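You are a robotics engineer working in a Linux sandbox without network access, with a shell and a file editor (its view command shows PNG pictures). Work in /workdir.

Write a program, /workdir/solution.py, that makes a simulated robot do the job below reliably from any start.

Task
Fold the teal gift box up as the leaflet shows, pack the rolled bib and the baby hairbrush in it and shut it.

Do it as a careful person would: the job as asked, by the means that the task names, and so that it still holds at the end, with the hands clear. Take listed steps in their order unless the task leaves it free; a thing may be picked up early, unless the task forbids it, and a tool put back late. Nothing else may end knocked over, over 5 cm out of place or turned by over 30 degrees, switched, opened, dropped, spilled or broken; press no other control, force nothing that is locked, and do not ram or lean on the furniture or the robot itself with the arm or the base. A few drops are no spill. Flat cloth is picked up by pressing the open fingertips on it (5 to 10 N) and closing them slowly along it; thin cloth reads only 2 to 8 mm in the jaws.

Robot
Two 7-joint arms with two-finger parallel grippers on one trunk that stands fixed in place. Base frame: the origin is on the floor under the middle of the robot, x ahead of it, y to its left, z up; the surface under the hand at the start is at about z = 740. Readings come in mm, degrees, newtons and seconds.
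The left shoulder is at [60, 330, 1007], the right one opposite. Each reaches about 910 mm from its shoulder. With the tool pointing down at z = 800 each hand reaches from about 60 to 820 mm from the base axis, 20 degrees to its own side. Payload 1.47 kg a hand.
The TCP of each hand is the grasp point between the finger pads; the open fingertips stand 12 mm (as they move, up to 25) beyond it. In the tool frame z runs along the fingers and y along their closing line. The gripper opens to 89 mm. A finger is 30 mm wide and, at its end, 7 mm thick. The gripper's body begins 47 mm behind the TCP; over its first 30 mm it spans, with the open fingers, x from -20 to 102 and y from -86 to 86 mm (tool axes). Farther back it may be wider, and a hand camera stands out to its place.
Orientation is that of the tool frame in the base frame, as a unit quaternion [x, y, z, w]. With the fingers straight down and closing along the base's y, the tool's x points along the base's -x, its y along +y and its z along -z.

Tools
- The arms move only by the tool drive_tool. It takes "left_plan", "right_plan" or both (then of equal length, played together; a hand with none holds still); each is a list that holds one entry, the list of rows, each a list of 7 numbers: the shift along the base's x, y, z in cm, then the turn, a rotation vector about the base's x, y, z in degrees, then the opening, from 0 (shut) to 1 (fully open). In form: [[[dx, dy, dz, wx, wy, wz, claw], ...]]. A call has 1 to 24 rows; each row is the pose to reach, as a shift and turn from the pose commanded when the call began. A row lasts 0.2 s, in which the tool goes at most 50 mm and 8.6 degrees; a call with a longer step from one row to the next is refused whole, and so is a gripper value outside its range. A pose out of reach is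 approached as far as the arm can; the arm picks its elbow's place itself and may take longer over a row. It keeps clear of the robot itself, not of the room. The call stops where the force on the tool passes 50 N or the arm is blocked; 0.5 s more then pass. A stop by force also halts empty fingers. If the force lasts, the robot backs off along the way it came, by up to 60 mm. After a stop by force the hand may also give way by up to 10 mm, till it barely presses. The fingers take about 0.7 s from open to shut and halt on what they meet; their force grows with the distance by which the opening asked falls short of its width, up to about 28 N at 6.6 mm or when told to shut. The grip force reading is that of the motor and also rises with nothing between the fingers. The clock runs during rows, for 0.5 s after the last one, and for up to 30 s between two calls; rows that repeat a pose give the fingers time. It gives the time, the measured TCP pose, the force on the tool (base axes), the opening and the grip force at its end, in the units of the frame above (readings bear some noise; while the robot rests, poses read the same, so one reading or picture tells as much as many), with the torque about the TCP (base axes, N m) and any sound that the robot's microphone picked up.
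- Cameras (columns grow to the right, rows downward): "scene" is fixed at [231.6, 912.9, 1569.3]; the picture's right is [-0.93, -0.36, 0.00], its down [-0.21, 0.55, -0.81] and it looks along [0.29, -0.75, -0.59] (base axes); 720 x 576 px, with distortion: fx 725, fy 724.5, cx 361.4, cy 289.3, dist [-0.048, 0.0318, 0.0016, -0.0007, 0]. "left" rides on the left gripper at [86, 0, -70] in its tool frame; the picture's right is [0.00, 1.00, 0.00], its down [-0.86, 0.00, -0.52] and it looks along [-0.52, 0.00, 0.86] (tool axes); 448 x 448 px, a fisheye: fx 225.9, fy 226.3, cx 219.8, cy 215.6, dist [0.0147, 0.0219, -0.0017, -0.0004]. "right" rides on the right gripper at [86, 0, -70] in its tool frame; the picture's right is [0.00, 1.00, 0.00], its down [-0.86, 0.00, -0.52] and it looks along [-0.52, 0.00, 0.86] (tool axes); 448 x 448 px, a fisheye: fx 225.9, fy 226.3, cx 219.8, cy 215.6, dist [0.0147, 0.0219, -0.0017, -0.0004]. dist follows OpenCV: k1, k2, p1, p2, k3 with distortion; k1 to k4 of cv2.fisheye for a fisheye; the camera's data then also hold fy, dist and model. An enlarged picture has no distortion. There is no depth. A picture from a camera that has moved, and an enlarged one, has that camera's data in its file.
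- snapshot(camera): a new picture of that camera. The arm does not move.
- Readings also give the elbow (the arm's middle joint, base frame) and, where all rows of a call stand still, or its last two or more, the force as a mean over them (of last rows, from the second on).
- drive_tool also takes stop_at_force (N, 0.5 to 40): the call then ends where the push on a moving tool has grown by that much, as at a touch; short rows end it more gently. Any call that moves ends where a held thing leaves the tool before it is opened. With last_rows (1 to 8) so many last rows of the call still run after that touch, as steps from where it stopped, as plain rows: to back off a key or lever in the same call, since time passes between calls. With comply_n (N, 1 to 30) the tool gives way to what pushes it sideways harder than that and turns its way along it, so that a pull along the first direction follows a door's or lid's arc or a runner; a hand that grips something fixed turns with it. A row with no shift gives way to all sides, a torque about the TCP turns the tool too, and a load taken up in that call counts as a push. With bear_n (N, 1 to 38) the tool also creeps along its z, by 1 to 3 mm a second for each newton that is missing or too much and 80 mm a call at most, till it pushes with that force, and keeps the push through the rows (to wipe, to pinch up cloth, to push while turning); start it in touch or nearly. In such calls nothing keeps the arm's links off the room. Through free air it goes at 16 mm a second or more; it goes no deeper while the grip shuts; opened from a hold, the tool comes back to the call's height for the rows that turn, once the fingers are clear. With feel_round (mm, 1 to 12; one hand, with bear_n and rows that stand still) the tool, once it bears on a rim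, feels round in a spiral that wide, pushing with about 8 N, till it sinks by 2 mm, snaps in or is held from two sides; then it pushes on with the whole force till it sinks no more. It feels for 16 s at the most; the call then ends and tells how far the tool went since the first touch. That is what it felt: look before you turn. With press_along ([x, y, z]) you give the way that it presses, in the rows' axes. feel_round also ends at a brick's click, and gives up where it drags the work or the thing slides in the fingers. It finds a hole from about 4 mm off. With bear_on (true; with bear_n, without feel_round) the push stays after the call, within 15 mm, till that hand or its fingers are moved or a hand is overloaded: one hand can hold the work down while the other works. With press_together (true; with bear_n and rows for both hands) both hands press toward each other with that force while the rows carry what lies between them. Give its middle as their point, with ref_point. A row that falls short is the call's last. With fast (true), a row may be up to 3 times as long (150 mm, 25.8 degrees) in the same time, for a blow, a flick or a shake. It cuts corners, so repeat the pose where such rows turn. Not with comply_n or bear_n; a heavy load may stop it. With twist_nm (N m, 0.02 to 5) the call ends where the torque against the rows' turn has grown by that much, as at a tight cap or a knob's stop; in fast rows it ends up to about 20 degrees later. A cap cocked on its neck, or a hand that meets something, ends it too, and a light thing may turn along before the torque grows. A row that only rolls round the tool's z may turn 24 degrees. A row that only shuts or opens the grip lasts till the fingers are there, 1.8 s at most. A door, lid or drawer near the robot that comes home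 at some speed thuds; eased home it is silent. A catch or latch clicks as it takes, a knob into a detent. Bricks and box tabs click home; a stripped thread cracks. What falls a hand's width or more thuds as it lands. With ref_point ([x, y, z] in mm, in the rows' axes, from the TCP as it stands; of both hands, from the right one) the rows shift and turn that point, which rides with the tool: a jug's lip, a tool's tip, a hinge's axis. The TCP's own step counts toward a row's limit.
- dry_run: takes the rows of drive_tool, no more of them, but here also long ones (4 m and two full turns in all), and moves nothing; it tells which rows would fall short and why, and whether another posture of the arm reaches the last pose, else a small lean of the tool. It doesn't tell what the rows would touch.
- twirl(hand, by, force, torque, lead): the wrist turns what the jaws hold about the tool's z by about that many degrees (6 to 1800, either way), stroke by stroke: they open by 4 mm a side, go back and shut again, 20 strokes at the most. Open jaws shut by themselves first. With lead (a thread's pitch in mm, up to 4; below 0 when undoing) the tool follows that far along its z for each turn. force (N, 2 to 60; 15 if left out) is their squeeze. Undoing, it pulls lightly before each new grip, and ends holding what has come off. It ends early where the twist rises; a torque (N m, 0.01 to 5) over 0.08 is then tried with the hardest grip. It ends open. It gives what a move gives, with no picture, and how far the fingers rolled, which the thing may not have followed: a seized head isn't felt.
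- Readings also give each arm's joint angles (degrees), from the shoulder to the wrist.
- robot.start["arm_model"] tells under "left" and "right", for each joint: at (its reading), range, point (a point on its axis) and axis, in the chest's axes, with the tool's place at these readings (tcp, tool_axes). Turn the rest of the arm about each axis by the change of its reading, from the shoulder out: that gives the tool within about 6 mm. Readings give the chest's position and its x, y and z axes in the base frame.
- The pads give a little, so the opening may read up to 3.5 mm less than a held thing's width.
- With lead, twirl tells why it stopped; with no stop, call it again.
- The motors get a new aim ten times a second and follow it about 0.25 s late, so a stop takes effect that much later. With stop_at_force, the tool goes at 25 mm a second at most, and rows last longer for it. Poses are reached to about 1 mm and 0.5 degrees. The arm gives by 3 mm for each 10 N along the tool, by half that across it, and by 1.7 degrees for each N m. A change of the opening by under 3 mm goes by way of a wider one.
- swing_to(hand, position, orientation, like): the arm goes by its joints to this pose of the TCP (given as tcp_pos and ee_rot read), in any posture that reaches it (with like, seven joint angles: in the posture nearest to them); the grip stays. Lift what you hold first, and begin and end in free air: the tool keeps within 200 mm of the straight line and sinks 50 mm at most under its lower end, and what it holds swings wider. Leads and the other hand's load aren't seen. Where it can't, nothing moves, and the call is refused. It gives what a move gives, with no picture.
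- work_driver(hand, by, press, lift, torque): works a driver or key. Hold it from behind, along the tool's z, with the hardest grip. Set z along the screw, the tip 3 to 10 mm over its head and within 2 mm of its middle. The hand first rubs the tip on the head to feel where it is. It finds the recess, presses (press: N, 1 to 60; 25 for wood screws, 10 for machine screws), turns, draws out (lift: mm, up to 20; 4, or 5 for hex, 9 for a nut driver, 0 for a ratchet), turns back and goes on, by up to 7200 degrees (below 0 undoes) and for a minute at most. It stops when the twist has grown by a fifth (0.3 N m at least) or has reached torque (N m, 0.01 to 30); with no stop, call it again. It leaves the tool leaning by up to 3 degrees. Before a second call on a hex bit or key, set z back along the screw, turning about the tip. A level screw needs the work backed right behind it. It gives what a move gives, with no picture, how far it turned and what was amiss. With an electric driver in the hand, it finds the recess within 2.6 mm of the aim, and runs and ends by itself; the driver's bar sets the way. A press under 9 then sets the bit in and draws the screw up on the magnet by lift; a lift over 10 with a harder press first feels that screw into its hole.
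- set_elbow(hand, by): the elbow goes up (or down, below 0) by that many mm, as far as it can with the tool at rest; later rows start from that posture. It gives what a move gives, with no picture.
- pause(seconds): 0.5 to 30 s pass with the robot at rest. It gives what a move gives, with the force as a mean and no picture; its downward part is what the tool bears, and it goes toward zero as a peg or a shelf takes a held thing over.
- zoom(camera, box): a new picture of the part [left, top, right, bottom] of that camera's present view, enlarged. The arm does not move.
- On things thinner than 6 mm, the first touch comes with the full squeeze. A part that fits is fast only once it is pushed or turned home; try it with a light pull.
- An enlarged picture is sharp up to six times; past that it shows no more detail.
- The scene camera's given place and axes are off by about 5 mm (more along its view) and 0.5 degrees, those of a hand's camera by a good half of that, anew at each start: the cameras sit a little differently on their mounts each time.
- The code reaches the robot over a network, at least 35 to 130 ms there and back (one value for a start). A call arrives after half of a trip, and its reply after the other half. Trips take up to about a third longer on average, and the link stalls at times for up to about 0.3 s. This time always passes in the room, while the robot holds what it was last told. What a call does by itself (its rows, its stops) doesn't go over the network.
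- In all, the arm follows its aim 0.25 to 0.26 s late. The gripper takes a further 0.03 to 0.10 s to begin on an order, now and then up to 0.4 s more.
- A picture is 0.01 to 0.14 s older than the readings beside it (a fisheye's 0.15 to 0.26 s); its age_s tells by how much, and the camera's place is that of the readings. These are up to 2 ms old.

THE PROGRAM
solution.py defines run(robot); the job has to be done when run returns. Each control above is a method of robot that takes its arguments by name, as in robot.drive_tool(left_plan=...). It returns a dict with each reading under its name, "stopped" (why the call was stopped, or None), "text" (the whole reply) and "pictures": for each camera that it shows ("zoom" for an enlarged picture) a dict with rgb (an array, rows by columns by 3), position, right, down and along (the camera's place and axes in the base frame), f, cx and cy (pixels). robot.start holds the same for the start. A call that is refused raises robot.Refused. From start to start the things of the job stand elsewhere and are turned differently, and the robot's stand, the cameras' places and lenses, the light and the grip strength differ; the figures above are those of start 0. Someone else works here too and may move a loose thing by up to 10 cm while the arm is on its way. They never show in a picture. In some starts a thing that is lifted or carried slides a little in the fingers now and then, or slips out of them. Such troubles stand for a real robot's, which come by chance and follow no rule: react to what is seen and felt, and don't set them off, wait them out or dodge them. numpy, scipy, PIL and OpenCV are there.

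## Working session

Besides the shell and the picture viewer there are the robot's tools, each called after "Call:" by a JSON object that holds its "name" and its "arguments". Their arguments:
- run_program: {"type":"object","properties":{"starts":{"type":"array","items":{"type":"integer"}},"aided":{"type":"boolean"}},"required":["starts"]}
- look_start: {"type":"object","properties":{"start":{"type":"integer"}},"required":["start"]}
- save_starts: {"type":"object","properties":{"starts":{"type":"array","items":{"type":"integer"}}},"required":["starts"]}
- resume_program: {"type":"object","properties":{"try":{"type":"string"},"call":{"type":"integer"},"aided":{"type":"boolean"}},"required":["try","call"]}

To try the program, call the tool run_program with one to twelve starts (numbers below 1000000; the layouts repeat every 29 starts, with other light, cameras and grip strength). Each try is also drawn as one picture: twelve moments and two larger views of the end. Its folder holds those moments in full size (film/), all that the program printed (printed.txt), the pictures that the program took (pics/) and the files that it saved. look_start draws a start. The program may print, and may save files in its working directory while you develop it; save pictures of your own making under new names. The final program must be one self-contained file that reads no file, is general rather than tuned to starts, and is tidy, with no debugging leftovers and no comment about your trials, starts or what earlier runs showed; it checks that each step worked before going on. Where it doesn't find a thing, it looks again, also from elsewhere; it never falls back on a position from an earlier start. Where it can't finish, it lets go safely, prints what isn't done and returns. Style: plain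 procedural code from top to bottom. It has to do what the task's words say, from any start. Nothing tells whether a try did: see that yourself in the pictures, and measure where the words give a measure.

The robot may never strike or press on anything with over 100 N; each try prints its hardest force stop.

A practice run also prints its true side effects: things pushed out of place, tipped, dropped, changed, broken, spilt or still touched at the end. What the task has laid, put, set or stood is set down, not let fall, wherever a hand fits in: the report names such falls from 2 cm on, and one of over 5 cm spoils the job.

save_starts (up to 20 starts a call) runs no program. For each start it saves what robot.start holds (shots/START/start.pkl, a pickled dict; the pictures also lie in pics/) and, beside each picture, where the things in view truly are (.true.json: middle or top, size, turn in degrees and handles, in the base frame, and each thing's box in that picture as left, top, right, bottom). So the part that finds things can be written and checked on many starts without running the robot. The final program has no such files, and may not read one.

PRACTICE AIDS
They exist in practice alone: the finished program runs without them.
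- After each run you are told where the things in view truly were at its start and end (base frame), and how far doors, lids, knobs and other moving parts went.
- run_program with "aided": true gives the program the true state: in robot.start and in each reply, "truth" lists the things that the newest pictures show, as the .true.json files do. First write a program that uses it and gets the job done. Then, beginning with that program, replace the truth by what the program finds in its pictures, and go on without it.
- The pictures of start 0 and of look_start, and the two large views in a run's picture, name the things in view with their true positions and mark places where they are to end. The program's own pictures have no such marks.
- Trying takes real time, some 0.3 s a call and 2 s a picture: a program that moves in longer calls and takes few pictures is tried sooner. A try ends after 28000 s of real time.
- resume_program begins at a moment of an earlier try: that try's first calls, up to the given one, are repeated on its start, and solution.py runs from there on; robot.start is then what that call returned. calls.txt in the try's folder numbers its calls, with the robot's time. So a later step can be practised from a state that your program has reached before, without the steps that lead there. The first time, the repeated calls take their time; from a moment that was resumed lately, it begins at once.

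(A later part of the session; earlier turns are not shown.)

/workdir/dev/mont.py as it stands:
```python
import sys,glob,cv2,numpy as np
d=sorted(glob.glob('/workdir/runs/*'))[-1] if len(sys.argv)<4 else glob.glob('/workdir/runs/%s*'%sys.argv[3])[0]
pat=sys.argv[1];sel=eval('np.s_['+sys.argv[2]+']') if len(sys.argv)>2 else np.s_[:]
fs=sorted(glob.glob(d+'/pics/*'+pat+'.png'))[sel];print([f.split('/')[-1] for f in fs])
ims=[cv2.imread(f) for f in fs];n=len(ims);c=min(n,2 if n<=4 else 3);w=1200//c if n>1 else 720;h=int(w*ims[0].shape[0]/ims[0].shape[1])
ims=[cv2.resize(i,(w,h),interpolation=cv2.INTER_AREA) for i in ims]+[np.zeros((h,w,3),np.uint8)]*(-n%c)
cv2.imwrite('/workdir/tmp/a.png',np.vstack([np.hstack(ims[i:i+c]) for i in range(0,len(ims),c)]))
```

```bash
cd /workdir; ls; cat /tmp/mont.py
```

```text
__pycache__
b.sh
cu.sh
dev
dl.sh
dt.sh
fp.sh
lg.sh
pics
pv.sh
rs.py
runs
shots
solution.py
src
start0
tk.sh
tmp
vb.sh
import sys,glob
from PIL import Image,ImageDraw
runs=sorted(glob.glob('/workdir/runs/%s_*'%sys.argv[1]),key=lambda d:int(d.split('start')[1]))
idx=[int(a) for a in sys.argv[2].split(',')]
n=len(runs);cols=5 if n>6 else n
rows=(n+cols-1)//cols
W=Image.new('RGB',(cols*300,rows*240*len(idx)))
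for i,d in enumerate(runs):
    fs=sorted(glob.glob(d+'/pics/*.png'))
    for j,k in enumerate(idx):
        m=Image.open(fs[k]).convert('RGB').crop((74,40,374,280))
        ImageDraw.Draw(m).text((4,4),d.split('_')[1]+' '+fs[k].split('/')[-1],fill=(255,0,0))
        W.paste(m,(300*(i%cols),240*((i//cols)*len(idx)+j)))
W.save('/workdir/tmp/a.png')
```

```bash
cd /workdir; sed -n 1,560p solution.py
```

```text
"""Fold the teal gift box, pack the rolled bib and the baby hairbrush in it and shut it.

Lengths are in mm, angles in degrees, forces in N. Most places are given in the box's
frame: its origin is on the table under the middle of the base, x points away from the
robot and y toward the lid. S.F is the hand at the front wall's end of the blank and S.L
the hand at the lid's end. One hand pins the card to the table while the other folds.
"""
import re
from collections import namedtuple
from types import SimpleNamespace

import cv2
import numpy as np
from scipy.optimize import least_squares
from scipy.spatial.transform import Rotation

HANDS = ("left", "right")
SIDEWAYS = {"left": 1, "right": -1}
X, Y, Z = np.eye(3)
FULL_OPENING = 88.6
REACH = 712          # from the shoulder to the spot under the wrist
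WRIST = 271          # from the fingertips to the wrist
HOVER = 110          # the hand's height for a look at a thing
CARRY = 68           # a carried thing's height, just over the box's walls
SURE = .75           # the agreement with a picture from which a thing counts as found
LIKELY = .7          # the same for a thing that has fallen
CREASE_KEEPS = .57   # the share of its bend that a crease keeps when let go
GRIPS = {"bib": (0, 47), "brush": (-18, 16)}   # where along its length a thing is held, its width there
JOINT_GIVE = np.array([.83, .83, .87, 1.25, 1.2, 1.2, 1.2]) * 1e-6   # rad per N mm

Pose = namedtuple("Pose", "at turn opening")
S = SimpleNamespace()    # what the program knows at the moment


class Hitch(Exception):
    """A move or a step did not go as planned."""


def sin(a):
    return np.sin(np.radians(a))


def cos(a):
    return np.cos(np.radians(a))


def tan(a):
    return np.tan(np.radians(a))


def vec(*a):
    return np.array(a, float)


def unit(v):
    return v / np.linalg.norm(v, axis=-1, keepdims=True)


# ---------------------------------------------------------------- frames and poses

def box_axes(place):
    """The box frame's axes as columns, for a place (x, y, heading)."""
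    c, s = cos(place[2]), sin(place[2])
    return np.array([[c, -s * S.side, 0], [s, c * S.side, 0], [0, 0, 1]])


def to_base(p, place=None):
    place = S.place if place is None else place
    return np.asarray(p, float) @ box_axes(place).T + (place[0], place[1], S.table)


def to_box(p, place=None):
    place = S.place if place is None else place
    return (np.asarray(p, float) - (place[0], place[1], S.table)) @ box_axes(place)


def finger_length(opening):
    """How far the fingertips stand beyond the TCP."""
    return np.sqrt(55 ** 2 - (opening / 2 - 8.6) ** 2) - 30


def base_pose(tip, along, camera, opening=0):
    """Fingertips at tip, pointing along, the camera toward camera; all in the base frame."""
    z = unit(vec(*along))
    x = unit(camera - z * (camera @ z))
    turn = Rotation.from_matrix(np.column_stack([x, np.cross(z, x), z]))
    return Pose(tip - z * finger_length(opening), turn, opening)


def pose(tip, along, camera, opening=0):
    """As base_pose, in the box frame."""
    axes = box_axes(S.place)
    return base_pose(to_base(tip), axes @ along, axes @ camera, opening)


def lifted(target, height):
    return target._replace(at=target.at + Z * height)


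def lean(toward, angle):
    """The fingers' direction when the hand leans from upright toward a side."""
    return -Z * cos(angle) - toward * sin(angle)


def finger(p, toward, angle=25):
    """Shut fingers over p, leaning to the camera's side, their lowest corner at p's height."""
    return pose(vec(*p) + Z * 14 * sin(angle), lean(toward, angle), toward)


def outward(hand):
    """The box frame's direction toward this hand's own side."""
    return Y if hand == S.L else -Y


def other(hand):
    return HANDS[hand == "left"]


def shoulder(hand):
    chest = np.array(S.robot.start["chest axes"]).T
    return S.robot.start["chest position"] + chest @ S.robot.start["arm_model"][hand]["point"][0]


def reach_short(hand, wrists):
    """By how much the spots under the wrist lie out of the arm's reach."""
    return np.linalg.norm((wrists - shoulder(hand))[..., :2], axis=-1) - REACH


def reachable(hand, target):
    """The pose, leaning toward the shoulder as far as it has to for the arm to reach it."""
    for _ in range(20):
        arm = target.at - target.turn.apply(Z * (WRIST - 25)) - shoulder(hand)
        if np.linalg.norm(arm) < REACH + 3:
            break
        target = target._replace(turn=Rotation.from_rotvec(unit(np.cross(arm, Z)) * .035) * target.turn)
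    return target


def measured(hand):
    return Pose(vec(*S.last[hand + "_tcp_pos"]), Rotation.from_quat(S.last[hand + "_ee_rot"]),
                S.aim[hand].opening)


def width(hand):
    return S.last[hand + "_grip_width"]


def fingertip(hand):
    now = measured(hand)
    return to_box(now.at + now.turn.apply(Z * finger_length(min(width(hand), FULL_OPENING))))


def force(hand):
    return vec(*S.last[hand + "_force"]) @ box_axes(S.place)


def pins(hand):
    return bool(S.pin and S.pin.pose and S.pin.hand == hand)


def bears(hand):
    return hand + "_still pressing with" in S.last


def loaded(hand, target, load):
    """The pose to ask for so that the yielding arm stands at target with load on its fingertips."""
    model = S.robot.start["arm_model"][hand]
    turn, shift, points, axes = np.eye(3), np.zeros(3), [], []
    changes = np.radians(np.subtract(S.last[hand + "_joint angles"], model["at"]))
    for axis, point, change in zip(np.array(model["axis"]), np.array(model["point"]), changes):
        points.append(turn @ point + shift)
        axes.append(turn @ axis)
        step = Rotation.from_rotvec(unit(axis) * change).as_matrix()
        shift = shift + turn @ (point - step @ point)
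        turn = turn @ step
    z = turn @ model["tool_axes"][2]
    jacobian = np.cross(axes, turn @ model["tcp"] + shift + 24 * z - points).T
    give = jacobian * JOINT_GIVE @ jacobian.T + .18 * np.eye(3) + .09 * np.outer(z, z)
    return target._replace(at=target.at - give @ box_axes(S.place) @ load)


# ---------------------------------------------------------------- moving

def rows_through(start, targets, step, turn_step):
    rows = []
    for end in targets:
        turn = (end.turn * start.turn.inv()).as_rotvec()
        count = int(max(1, np.ceil(np.linalg.norm(end.at - start.at) / step - 1e-6),
                        np.ceil(np.degrees(np.linalg.norm(turn)) / turn_step - 1e-6)))
        steps = list(range(1, count + 1))
        if (start.at - end.at)[2] / count > 20 and end.at[2] < S.table + 50:   # ease down to the table
            steps[-1:] = count - .45, count - .15, count
        rows += [Pose(start.at + (end.at - start.at) * t, Rotation.from_rotvec(turn * t) * start.turn,
                      end.opening) for t in np.divide(steps, count)]
        start = end
    return rows


def drive(rows, options):
    """One call of drive_tool; gives the number of rows done."""
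    plans = {}
    for hand, poses in rows.items():
        aim = S.aim[hand]
        plans[hand + "_plan"] = [[[*map(float, (p.at - aim.at) / 10),
                                   *map(float, (p.turn * aim.turn.inv()).as_rotvec(degrees=True)),
                                   float(min(1, p.opening / FULL_OPENING))] for p in poses]]
    S.last = S.robot.drive_tool(**plans, **options)
    S.clicks += S.last["text"].count("click")
    short = re.findall(r"(left|right) hand out of reach.*?row (\d+).*?short by ([\d.]+) mm and ([\d.]+)",
                       S.last["text"])
    ended = re.findall(r"stopped in row (\d+)", S.last["text"]) + [s[1] for s in short]
    done = min([len(p) for p in rows.values()] + [max(1, int(n)) for n in ended])
    for hand, poses in rows.items():
        S.aim[hand] = poses[done - 1]
    for hand, _, shift, turn in short:
        S.aim[hand] = loaded(hand, measured(hand), force(hand))
    if S.last["stopped"]:
        S.aim.update({hand: measured(hand) for hand in HANDS if not bears(hand)})
    if any(float(shift) > 5 or float(turn) > 3 for _, _, shift, turn in short):
        raise Hitch("an arm could not reach")
    return done


def move(targets, step=45, turn_step=8, hold=0, free=False, **options):
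    """Take the hands through their poses together. free: they end in the air, so that the
    measured poses can stand in for the asked ones. Gives True if stop_at_force ended it.
    A stop makes both hands give way; after a harmless one both take up their work again."""
    paths = {hand: [path] if isinstance(path, Pose) else path for hand, path in targets.items()}
    rows = {hand: rows_through(S.aim[hand], paths.get(hand, [S.aim[hand]]), step, turn_step)
            for hand in HANDS}
    driven, stops = list(paths), 0
    while rows["left"]:
        count = max(map(len, rows.values())) + hold
        rows, hold = {hand: r + r[-1:] * (count - len(r)) for hand, r in rows.items()}, 0
        done = drive({hand: rows[hand][:24] for hand in driven}, options)
        stop = S.last["stopped"]
        if stop:
            lost_touch = "left the tool" in stop
            if "stop_at_force" in options and not lost_touch:
                return True
            if S.held or not lost_touch or stops == 4:
                raise Hitch("a hand was " + stop)
            driven = [hand for hand in HANDS if hand in paths or not bears(hand)]
            done, stops = done - 1, stops + 1
        rows = {hand: rows_through(S.aim[hand], r[done:], 48, 8.4) for hand, r in rows.items()}
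    if free:
        S.aim.update({hand: measured(hand) for hand in paths if not pins(hand)})
    return False


def swing(hand, target, posture):
    S.last = S.robot.swing_to(hand=hand, position=[float(v) for v in target.at],
                              orientation=[float(v) for v in target.turn.as_quat()],
                              like=[float(v) for v in posture])
    S.aim[hand] = measured(hand)
    if S.last["stopped"]:
        raise Hitch("a swing was stopped: " + S.last["stopped"])


def wait(seconds):
    S.last = S.robot.pause(seconds=seconds)
    S.clicks += S.last["text"].count("click")


def begin(robot):
    S.robot, S.last, S.clicks = robot, robot.start, 0
    S.table, S.side, S.place, S.bench = 740.0, 1, vec(0, 0, 0), None
    S.F, S.L = "right", "left"
    S.pin, S.held, S.locked = None, None, False
    S.folds, S.things, S.fallen = {}, {}, {}
    S.mounts = {hand: np.zeros(6) for hand in HANDS}
    S.aim = {hand: Pose(None, None, FULL_OPENING) for hand in HANDS}
    S.aim = {hand: measured(hand) for hand in HANDS}


# ---------------------------------------------------------------- the shapes of the things

END = {-1: "near", 1: "far"}
Panel = namedtuple("Panel", "parent hinge outward outline")


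def blank_panels():
    """The flat blank: each panel's parent, a point of its hinge, its direction and its outline."""
    def whole(*half):
        return list(half) + [(-x, y) for x, y in half[::-1]]

    panels = {
        "base": Panel(None, (0, 0), Y, whole((96.5, -76.5), (96.5, 76.5))),
        "front wall": Panel("base", (0, -76.5), -Y, whole((98, -76.5), (98, -129.5))),
        "wall top": Panel("front wall", (0, -129.5), -Y, whole((96, -129.5), (96, -136.5))),
        "inner wall": Panel("wall top", (0, -136.5), -Y, whole((94, -136.5), (91, -186.5))),
        "back wall": Panel("base", (0, 76.5), Y, whole((97, 76.5), (97, 129.5))),
        "lid": Panel("back wall", (0, 129.5), Y, whole((92, 129.5), (92, 272.5))),
        "flap": Panel("lid", (0, 272.5), Y, whole((87, 272.5), (76, 317.5)))}
    for sx, end in END.items():
        def half(*outline, sy=1):
            return [(sx * x, sy * y) for x, y in outline]

        ear = (99, 73.4), (147.5, 73.4), (147.5, 112), (138, 133), (99, 133)
        panels[end + " side"] = Panel("base", (sx * 96.5, 0), sx * X,
                                      half((96.5, -73.5), (149.5, -73.5), (149.5, 73.5), (96.5, 73.5)))
        panels[end + " front ear"] = Panel(end + " side", (0, -73.4), -Y, half(*ear, sy=-1))
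        panels[end + " back ear"] = Panel(end + " side", (0, 73.4), Y, half(*ear))
        panels[end + " tab"] = Panel("inner wall", (0, -186.5), -Y,
                                     half((36, -180), (70, -180), (70, -189.5), (36, -189.5)))
        panels[end + " wing"] = Panel("lid", (sx * 92, 0), sx * X, half(
            (92, 135), (108, 141), (120, 154), (131, 171), (137, 187), (137, 249), (92, 265)))
    return panels


PANELS = blank_panels()

# Areas on the table as oblongs: (half length along x, lowest y, highest y).
BLANK_AREA = [(150, -133, 133), (137, 0, 260), (96, -190, 318)]
WORK_AREA = BLANK_AREA + [(186, -30, 30), (172, 190, 240), (28, -216, 348)]
BOX_AREA = [(98, -78, 78)]
THING_AREA = [(68, -23, 23)]


def folded(folds):
    """Each panel's mid-plane corners and normal in the box frame, for the hinge angles in folds."""
    motions, faces = {None: (np.eye(3), np.zeros(3))}, {}
    for name, panel in PANELS.items():
        turn, shift = motions[panel.parent]
        if folds.get(name):
            hinge = vec(*panel.hinge, 1.5)
            fold = Rotation.from_rotvec(np.cross(panel.outward, Z) * np.radians(folds[name])).as_matrix()
            turn, shift = turn @ fold, shift + turn @ (hinge - fold @ hinge)
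        motions[name] = turn, shift
        faces[name] = np.array([(*p, 1.5) for p in panel.outline]) @ turn.T + shift, turn[:, 2]
    return faces


def grid(*ranges):
    return np.stack(np.meshgrid(*ranges, indexing="ij"), -1).reshape(-1, len(ranges)).astype(float)


def spread(reach, step):
    return np.arange(-round(reach / step), round(reach / step) + 1) * step


def panel_points(folds):
    """Points spread evenly over all panels."""
    points = []
    for corners, _ in folded(folds).values():
        a, b, c, d = corners[[0, len(corners) // 2 - 1, -2, -1]]
        counts = np.round(np.linalg.norm([b - a, d - a], axis=1) / 22)
        shares = grid(*[(np.arange(n) + .5) / n for n in counts])
        points += [(a + (b - a) * u) * (1 - v) + (d + (c - d) * u) * v for u, v in shares]
    return np.array(points)


def rim(half_length, half_width, z, x=0, squareness=1):
    """Points round an oval, or with a small squareness a rounded oblong."""
    a = np.arange(5, 360, 10)
    u, v = (np.sign(f(a)) * abs(f(a)) ** squareness for f in (cos, sin))
    return np.column_stack([x + half_length * u, half_width * v, z + 0 * a])


# What the pictures show at points on and round each thing: (points, colour, weight).
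# Their x is the long axis; the brush's points toward its head.
LOOKS = {
    "bib": [(grid([-58, -48, -38, -30, 30, 38, 48, 58], [-15, 0, 15], [17]), "yellow", 2),
            (grid(spread(16, 8), [-16, 16], [17]), "wood", .5),
            (rim(76, 33, 12, squareness=.3), "plain", 1.5)],
    "brush": [(grid(np.arange(-65, -6, 4), [-5, 0, 5], [10]), "wood", 2),
              (rim(34, 18.5, 7, x=31), "wood", .5),
              (rim(33, 17, 7, x=31), "head", .5),
              (np.r_[grid(31 + spread(25, 5), spread(6, 6), [25]), grid(31 + spread(12, 4), [-12, 12], [25])],
               "tufts", 1.3),
              (np.r_[grid(np.arange(-72, -12, 5), [-14, 14], [8]), grid([-72], spread(8, 2), [8])], "plain", 1),
              (np.r_[grid(np.arange(-80, -12, 5), [-28, 28], [5]), rim(55, 42, 5, x=31)[np.r_[0:12, 24:36]]],
               "bare", 2.2)]}
# The same for a thing that has fallen and may have any side up: its outline as it faces the camera.
FALLEN_LOOKS = {
    "bib": [(grid([-56, -48, -38, -30, 30, 38, 48, 56], [-9, 0, 9]), "yellow", 2),
            (grid(spread(16, 8), [-9, 9]), "wood", .5),
            (rim(78, 33, 0, squareness=.3), "plain", 1.5)],
    "brush": [(grid(np.arange(-68, -6, 4), [-3, 0, 3]), "wood", 2),
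              (np.r_[grid(33 + spread(33, 3), spread(6, 3)), grid(33 + spread(15, 3), [-16, -12, 12, 16])],
               "head", 2),
              (grid(np.arange(-72, -6, 5), [-15, 15]), "plain", 1),
              (grid([-76, -73, 75, 79], spread(6, 2)), "plain", .8),
              (np.r_[grid(np.arange(-62, -16, 3), [-15, 15]), rim(52, 42, 0, x=31)[np.r_[0:12, 24:36], :2]],
               "bare", 1)]}
# The slopes and heights at which it may rest.
FLAT = (0, 0)
RESTS = [FLAT, (0, 27), (0, 54)] + [(sign * slope, 0) for slope in (13, 23, 31, 40, 50) for sign in (1, -1)]


# ---------------------------------------------------------------- pictures

def ramp(value, low, high):
    return np.clip((value - low) / (high - low), 0, 1)


def camera(view, mount=None):
    """The camera's place and its axes as rows, corrected for how it sits on its mount."""
    mount = S.mounts[view.hand] if mount is None else mount
    return (view.eye + mount[:3] @ view.axes,
            Rotation.from_rotvec(mount[3:], degrees=True).as_matrix() @ view.axes)


def bent(angle, k):
    square = angle * angle
    return angle * (1 + square * (k[0] + square * (k[1] + square * (k[2] + square * k[3]))))


def pixel_rays(view, pixels):
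    """Unit rays of pixels (column, row), in the camera's axes."""
    flat = (pixels - view.centre) / view.focal
    radius = np.linalg.norm(flat, axis=-1, keepdims=True) + 1e-9
    angle = radius.copy()
    for _ in range(8):
        angle *= radius / bent(angle, view.dist)
    return np.concatenate([flat / radius * np.sin(angle), np.cos(angle)], -1)


def read_at(view, image, points):
    """The image's values where points of the base frame are seen; 0 outside the picture."""
    eye, axes = camera(view)
    p = ((points - eye) @ axes.T).astype(np.float32).reshape(-1, points.shape[-2], 3)
    radius = np.hypot(p[..., 0], p[..., 1]) + 1e-6
    scale = bent(np.minimum(np.arctan2(radius, p[..., 2]), 1.5), view.dist) / radius
    u, v = ((p[..., i] * scale * view.focal[i] + view.centre[i]).astype(np.float32) for i in (0, 1))
    return cv2.remap(image, u, v, cv2.INTER_LINEAR)


def clear_pixels(view, rays, other_arm):
    """The pixels that neither the lens's rim, the own gripper's body nor the other arm covers."""
    clear = rays[..., 2] > cos(63)
    clear[int(.76 * len(clear)):] = False
    for centre, radius in other_arm:
        toward = view.axes @ (centre - view.eye)
        clear &= rays @ toward < np.sqrt(max(0, toward @ toward - radius ** 2))
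    return clear


def arm_balls(hand, readings):
    """Balls that cover an arm from the gripper's body to the elbow."""
    tcp, elbow = vec(*readings[hand + "_tcp_pos"]), vec(*readings[hand + "_elbow"])
    x, _, z = Rotation.from_quat(readings[hand + "_ee_rot"]).as_matrix().T
    wrist = tcp - z * (WRIST - 25)
    return ([(tcp - z * back, 55) for back in range(80, WRIST, 30)] + [(tcp - z * 85 + x * 70, 42)]
            + [(wrist + (elbow - wrist) * t, 62) for t in np.linspace(0, 1, 10)])


def make_view(hand, picture, readings):
    """A picture with its camera and, for each colour, a map: 1 for it, -1 against it, 0 unknown."""
    view = SimpleNamespace(hand=hand, eye=vec(*picture["position"]), dist=picture["dist"],
                           axes=np.array([picture[k] for k in ("right", "down", "along")], float),
                           focal=vec(picture["f"], picture["fy"]), centre=vec(picture["cx"], picture["cy"]))
    rgb = cv2.GaussianBlur(picture["rgb"].astype(np.float32), (0, 0), .7)
    height = len(rgb)
    grey_body = np.median(rgb[int(.84 * height):int(.95 * height), int(.3 * height):int(.7 * height)], (0, 1))
    r, g, b = (rgb * grey_body.mean() / grey_body).transpose(2, 0, 1)
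    rays = pixel_rays(view, np.indices(r.shape)[::-1].transpose(1, 2, 0).astype(float))
    clear = clear_pixels(view, rays, arm_balls(other(hand), readings))
    teal = ramp((g - r) / (g + r + 30), .08, .18) * ramp((g - b) / (g + b + 30), -.14, -.08)
    light, warmth = rgb.mean(2), (r - b) / (r + b + 20)
    lightest = clear & (light >= np.percentile(light[clear], 90))
    light_share = light / np.median(light[lightest])
    warm = ramp(warmth - np.clip(np.median(warmth[lightest]), .02, .08), .05, .1) * ramp(light_share, .15, .25)
    yellow = warm * ramp((g - b) / (abs(r - b) + 10), .58, .68)
    bright = ramp(light_share, .42, .56) * (1 - teal) * (1 - warm)
    _, patches, sizes, _ = cv2.connectedComponentsWithStats((bright > .05).astype(np.uint8))
    ground = bright * (sizes[patches, cv2.CC_STAT_AREA] > 1500)   # without the print on the lid
    contrast = np.hypot(*np.gradient(np.log(b + 40)))
    busy = cv2.GaussianBlur(contrast, (0, 0), 1.2)
    tufts = ramp(busy, .005, .014) * ramp(light_share, .25, .4) * (1 - warm) * (1 - teal)
    maps = {"teal": teal - ground, "yellow": 2 * yellow - warm - bright - teal,
            "wood": warm - 2 * yellow - bright - teal, "tufts": 2 * tufts - 1, "head": 2 * (warm + tufts) - 1,
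            "bare": 2 * (bright * ramp(busy, .03, .012) + teal + yellow) - 1,
            "plain": bright + teal - warm, "warm": warm, "clear": 1,
            "beige": ramp((3 * r - 2 * b) / np.median((3 * r - 2 * b)[lightest]), .5, 1),
            "contrast": contrast}
    view.maps = {name: (image * clear).astype(np.float32) for name, image in maps.items()}
    view.outline = pixel_rays(view, outline_pixels((g + b) / 2 - r, teal * clear, ground * clear))
    known = np.zeros_like(clear)
    known[::3, ::3] = abs(view.maps["teal"][::3, ::3]) > .8
    view.rays, view.is_teal = rays[known], view.maps["teal"][known] > 0
    return view


def outline_pixels(signal, teal, bright):
    """Where teal meets something light, to a fraction of a pixel."""
    block = np.ones((7, 7), np.uint8)
    high, low = cv2.dilate(signal, block), cv2.erode(signal, block)
    inside = (signal > (high + low) / 2).astype(np.uint8)
    border = inside > cv2.erode(inside, cv2.getStructuringElement(cv2.MORPH_CROSS, (3, 3)))
    for shown in (teal, bright):
        border &= cv2.dilate((shown > .9).astype(np.uint8), block[:5, :5]) > 0
    slope = np.stack(np.gradient(signal)[::-1], -1)[border]
    shift = ((high + low) / 2 - signal)[border, None] * slope / ((slope ** 2).sum(1, keepdims=True) + 1e-6)
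    return (np.argwhere(border)[:, ::-1] + shift)[np.linalg.norm(shift, axis=1) < 1.5]


def look(hand):
    return make_view(hand, S.robot.snapshot(camera=hand)["pictures"][hand], S.last)


def top_view(view, name, xs, ys, z=0):
    """One of the view's maps laid out on the table: a row for each x, a column for each y."""
    return read_at(view, view.maps[name], grid(xs, ys, [S.table + z]).reshape(len(xs), len(ys), 3))


# ---------------------------------------------------------------- finding things

def placed(points, places, side):
    """Points of a thing's own frame in the base frame, a row for each place (x, y, heading)."""
    c, s = cos(places[:, 2:]), sin(places[:, 2:])
    x, y, z = np.transpose(points) * vec(1, side, 1)[:, None]
    return np.stack([places[:, :1] + c * x - s * y, places[:, 1:2] + s * x + c * y, S.table + z + 0 * c], -1)


def agreement(views, looks, places, put):
    """For each place, how well the pictures show the thing there, from -1 to 1.
    put(points, places, view) takes the thing's points to the base frame."""
    if len(places) > 20000:
        return np.concatenate([agreement(views, looks, part, put) for part in np.array_split(places, 2)])
    total = sum(weight * read_at(view, view.maps[colour], put(points, places, view)).mean(1)
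                for points, colour, weight in looks for view in views)
    return total / len(views) / sum(weight for _, _, weight in looks)


def best_place(views, looks, places, step, put):
    """The best of the places, refined on finer and finer grids, and its agreement."""
    for kept, share in ((50, .33), (20, .16), (1, .1), (1, .05)):
        best = places[np.argsort(-agreement(views, looks, places, put))[:kept], None]
        places = (best + grid(*[spread(1 if kept > 1 else 2, 1)] * 3) * step * share).reshape(-1, 3)
    scores = agreement(views, looks, places, put)
    return places[scores >= scores.max() - .003].mean(0), scores.max()


def underside(rest, x):
    """The point under a thing at x along it, in its own frame, for its slope and height."""
    slope, height = rest
    return vec(x * cos(slope), 0, x * sin(slope) + 71 * abs(sin(slope)) + height)


def find_thing(name, views, near, rest):
    """The best place for the bib or the brush, and how well the views show it there.
    rest: how it rests if it has fallen, else None."""
    def put(points, places, view):
        if not rest:
            return placed(points, places, 1)
        middle, ahead = (placed([underside(rest, x) + Z * 15], places, 1) for x in (0, 1))
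        across = unit(np.cross(ahead - middle, middle - view.eye))
        return middle + points[:, :1] * (ahead - middle) + points[:, 1:2] * across

    xs, ys = np.arange(250, 1050, 4), np.arange(-700, 700, 4)
    warm = np.max([top_view(view, "warm", xs, ys, underside(rest or FLAT, 0)[2] + 10) for view in views], 0)
    seeds = grid(xs[::3], ys[::3])[cv2.dilate(warm, np.ones((5, 5)))[::3, ::3].ravel() > .7]
    if near is not None:
        seeds = seeds[np.linalg.norm(seeds - near[:2], axis=1) < 170]
    if rest:
        seeds = seeds[np.linalg.norm(seeds[:, None] - S.clutter[:, :2], axis=2).min(1, initial=99) > 30]
    if not len(seeds):
        return None, 0
    places = np.array([(*seed, heading) for seed in seeds for heading in range(0, 360, 12)])
```

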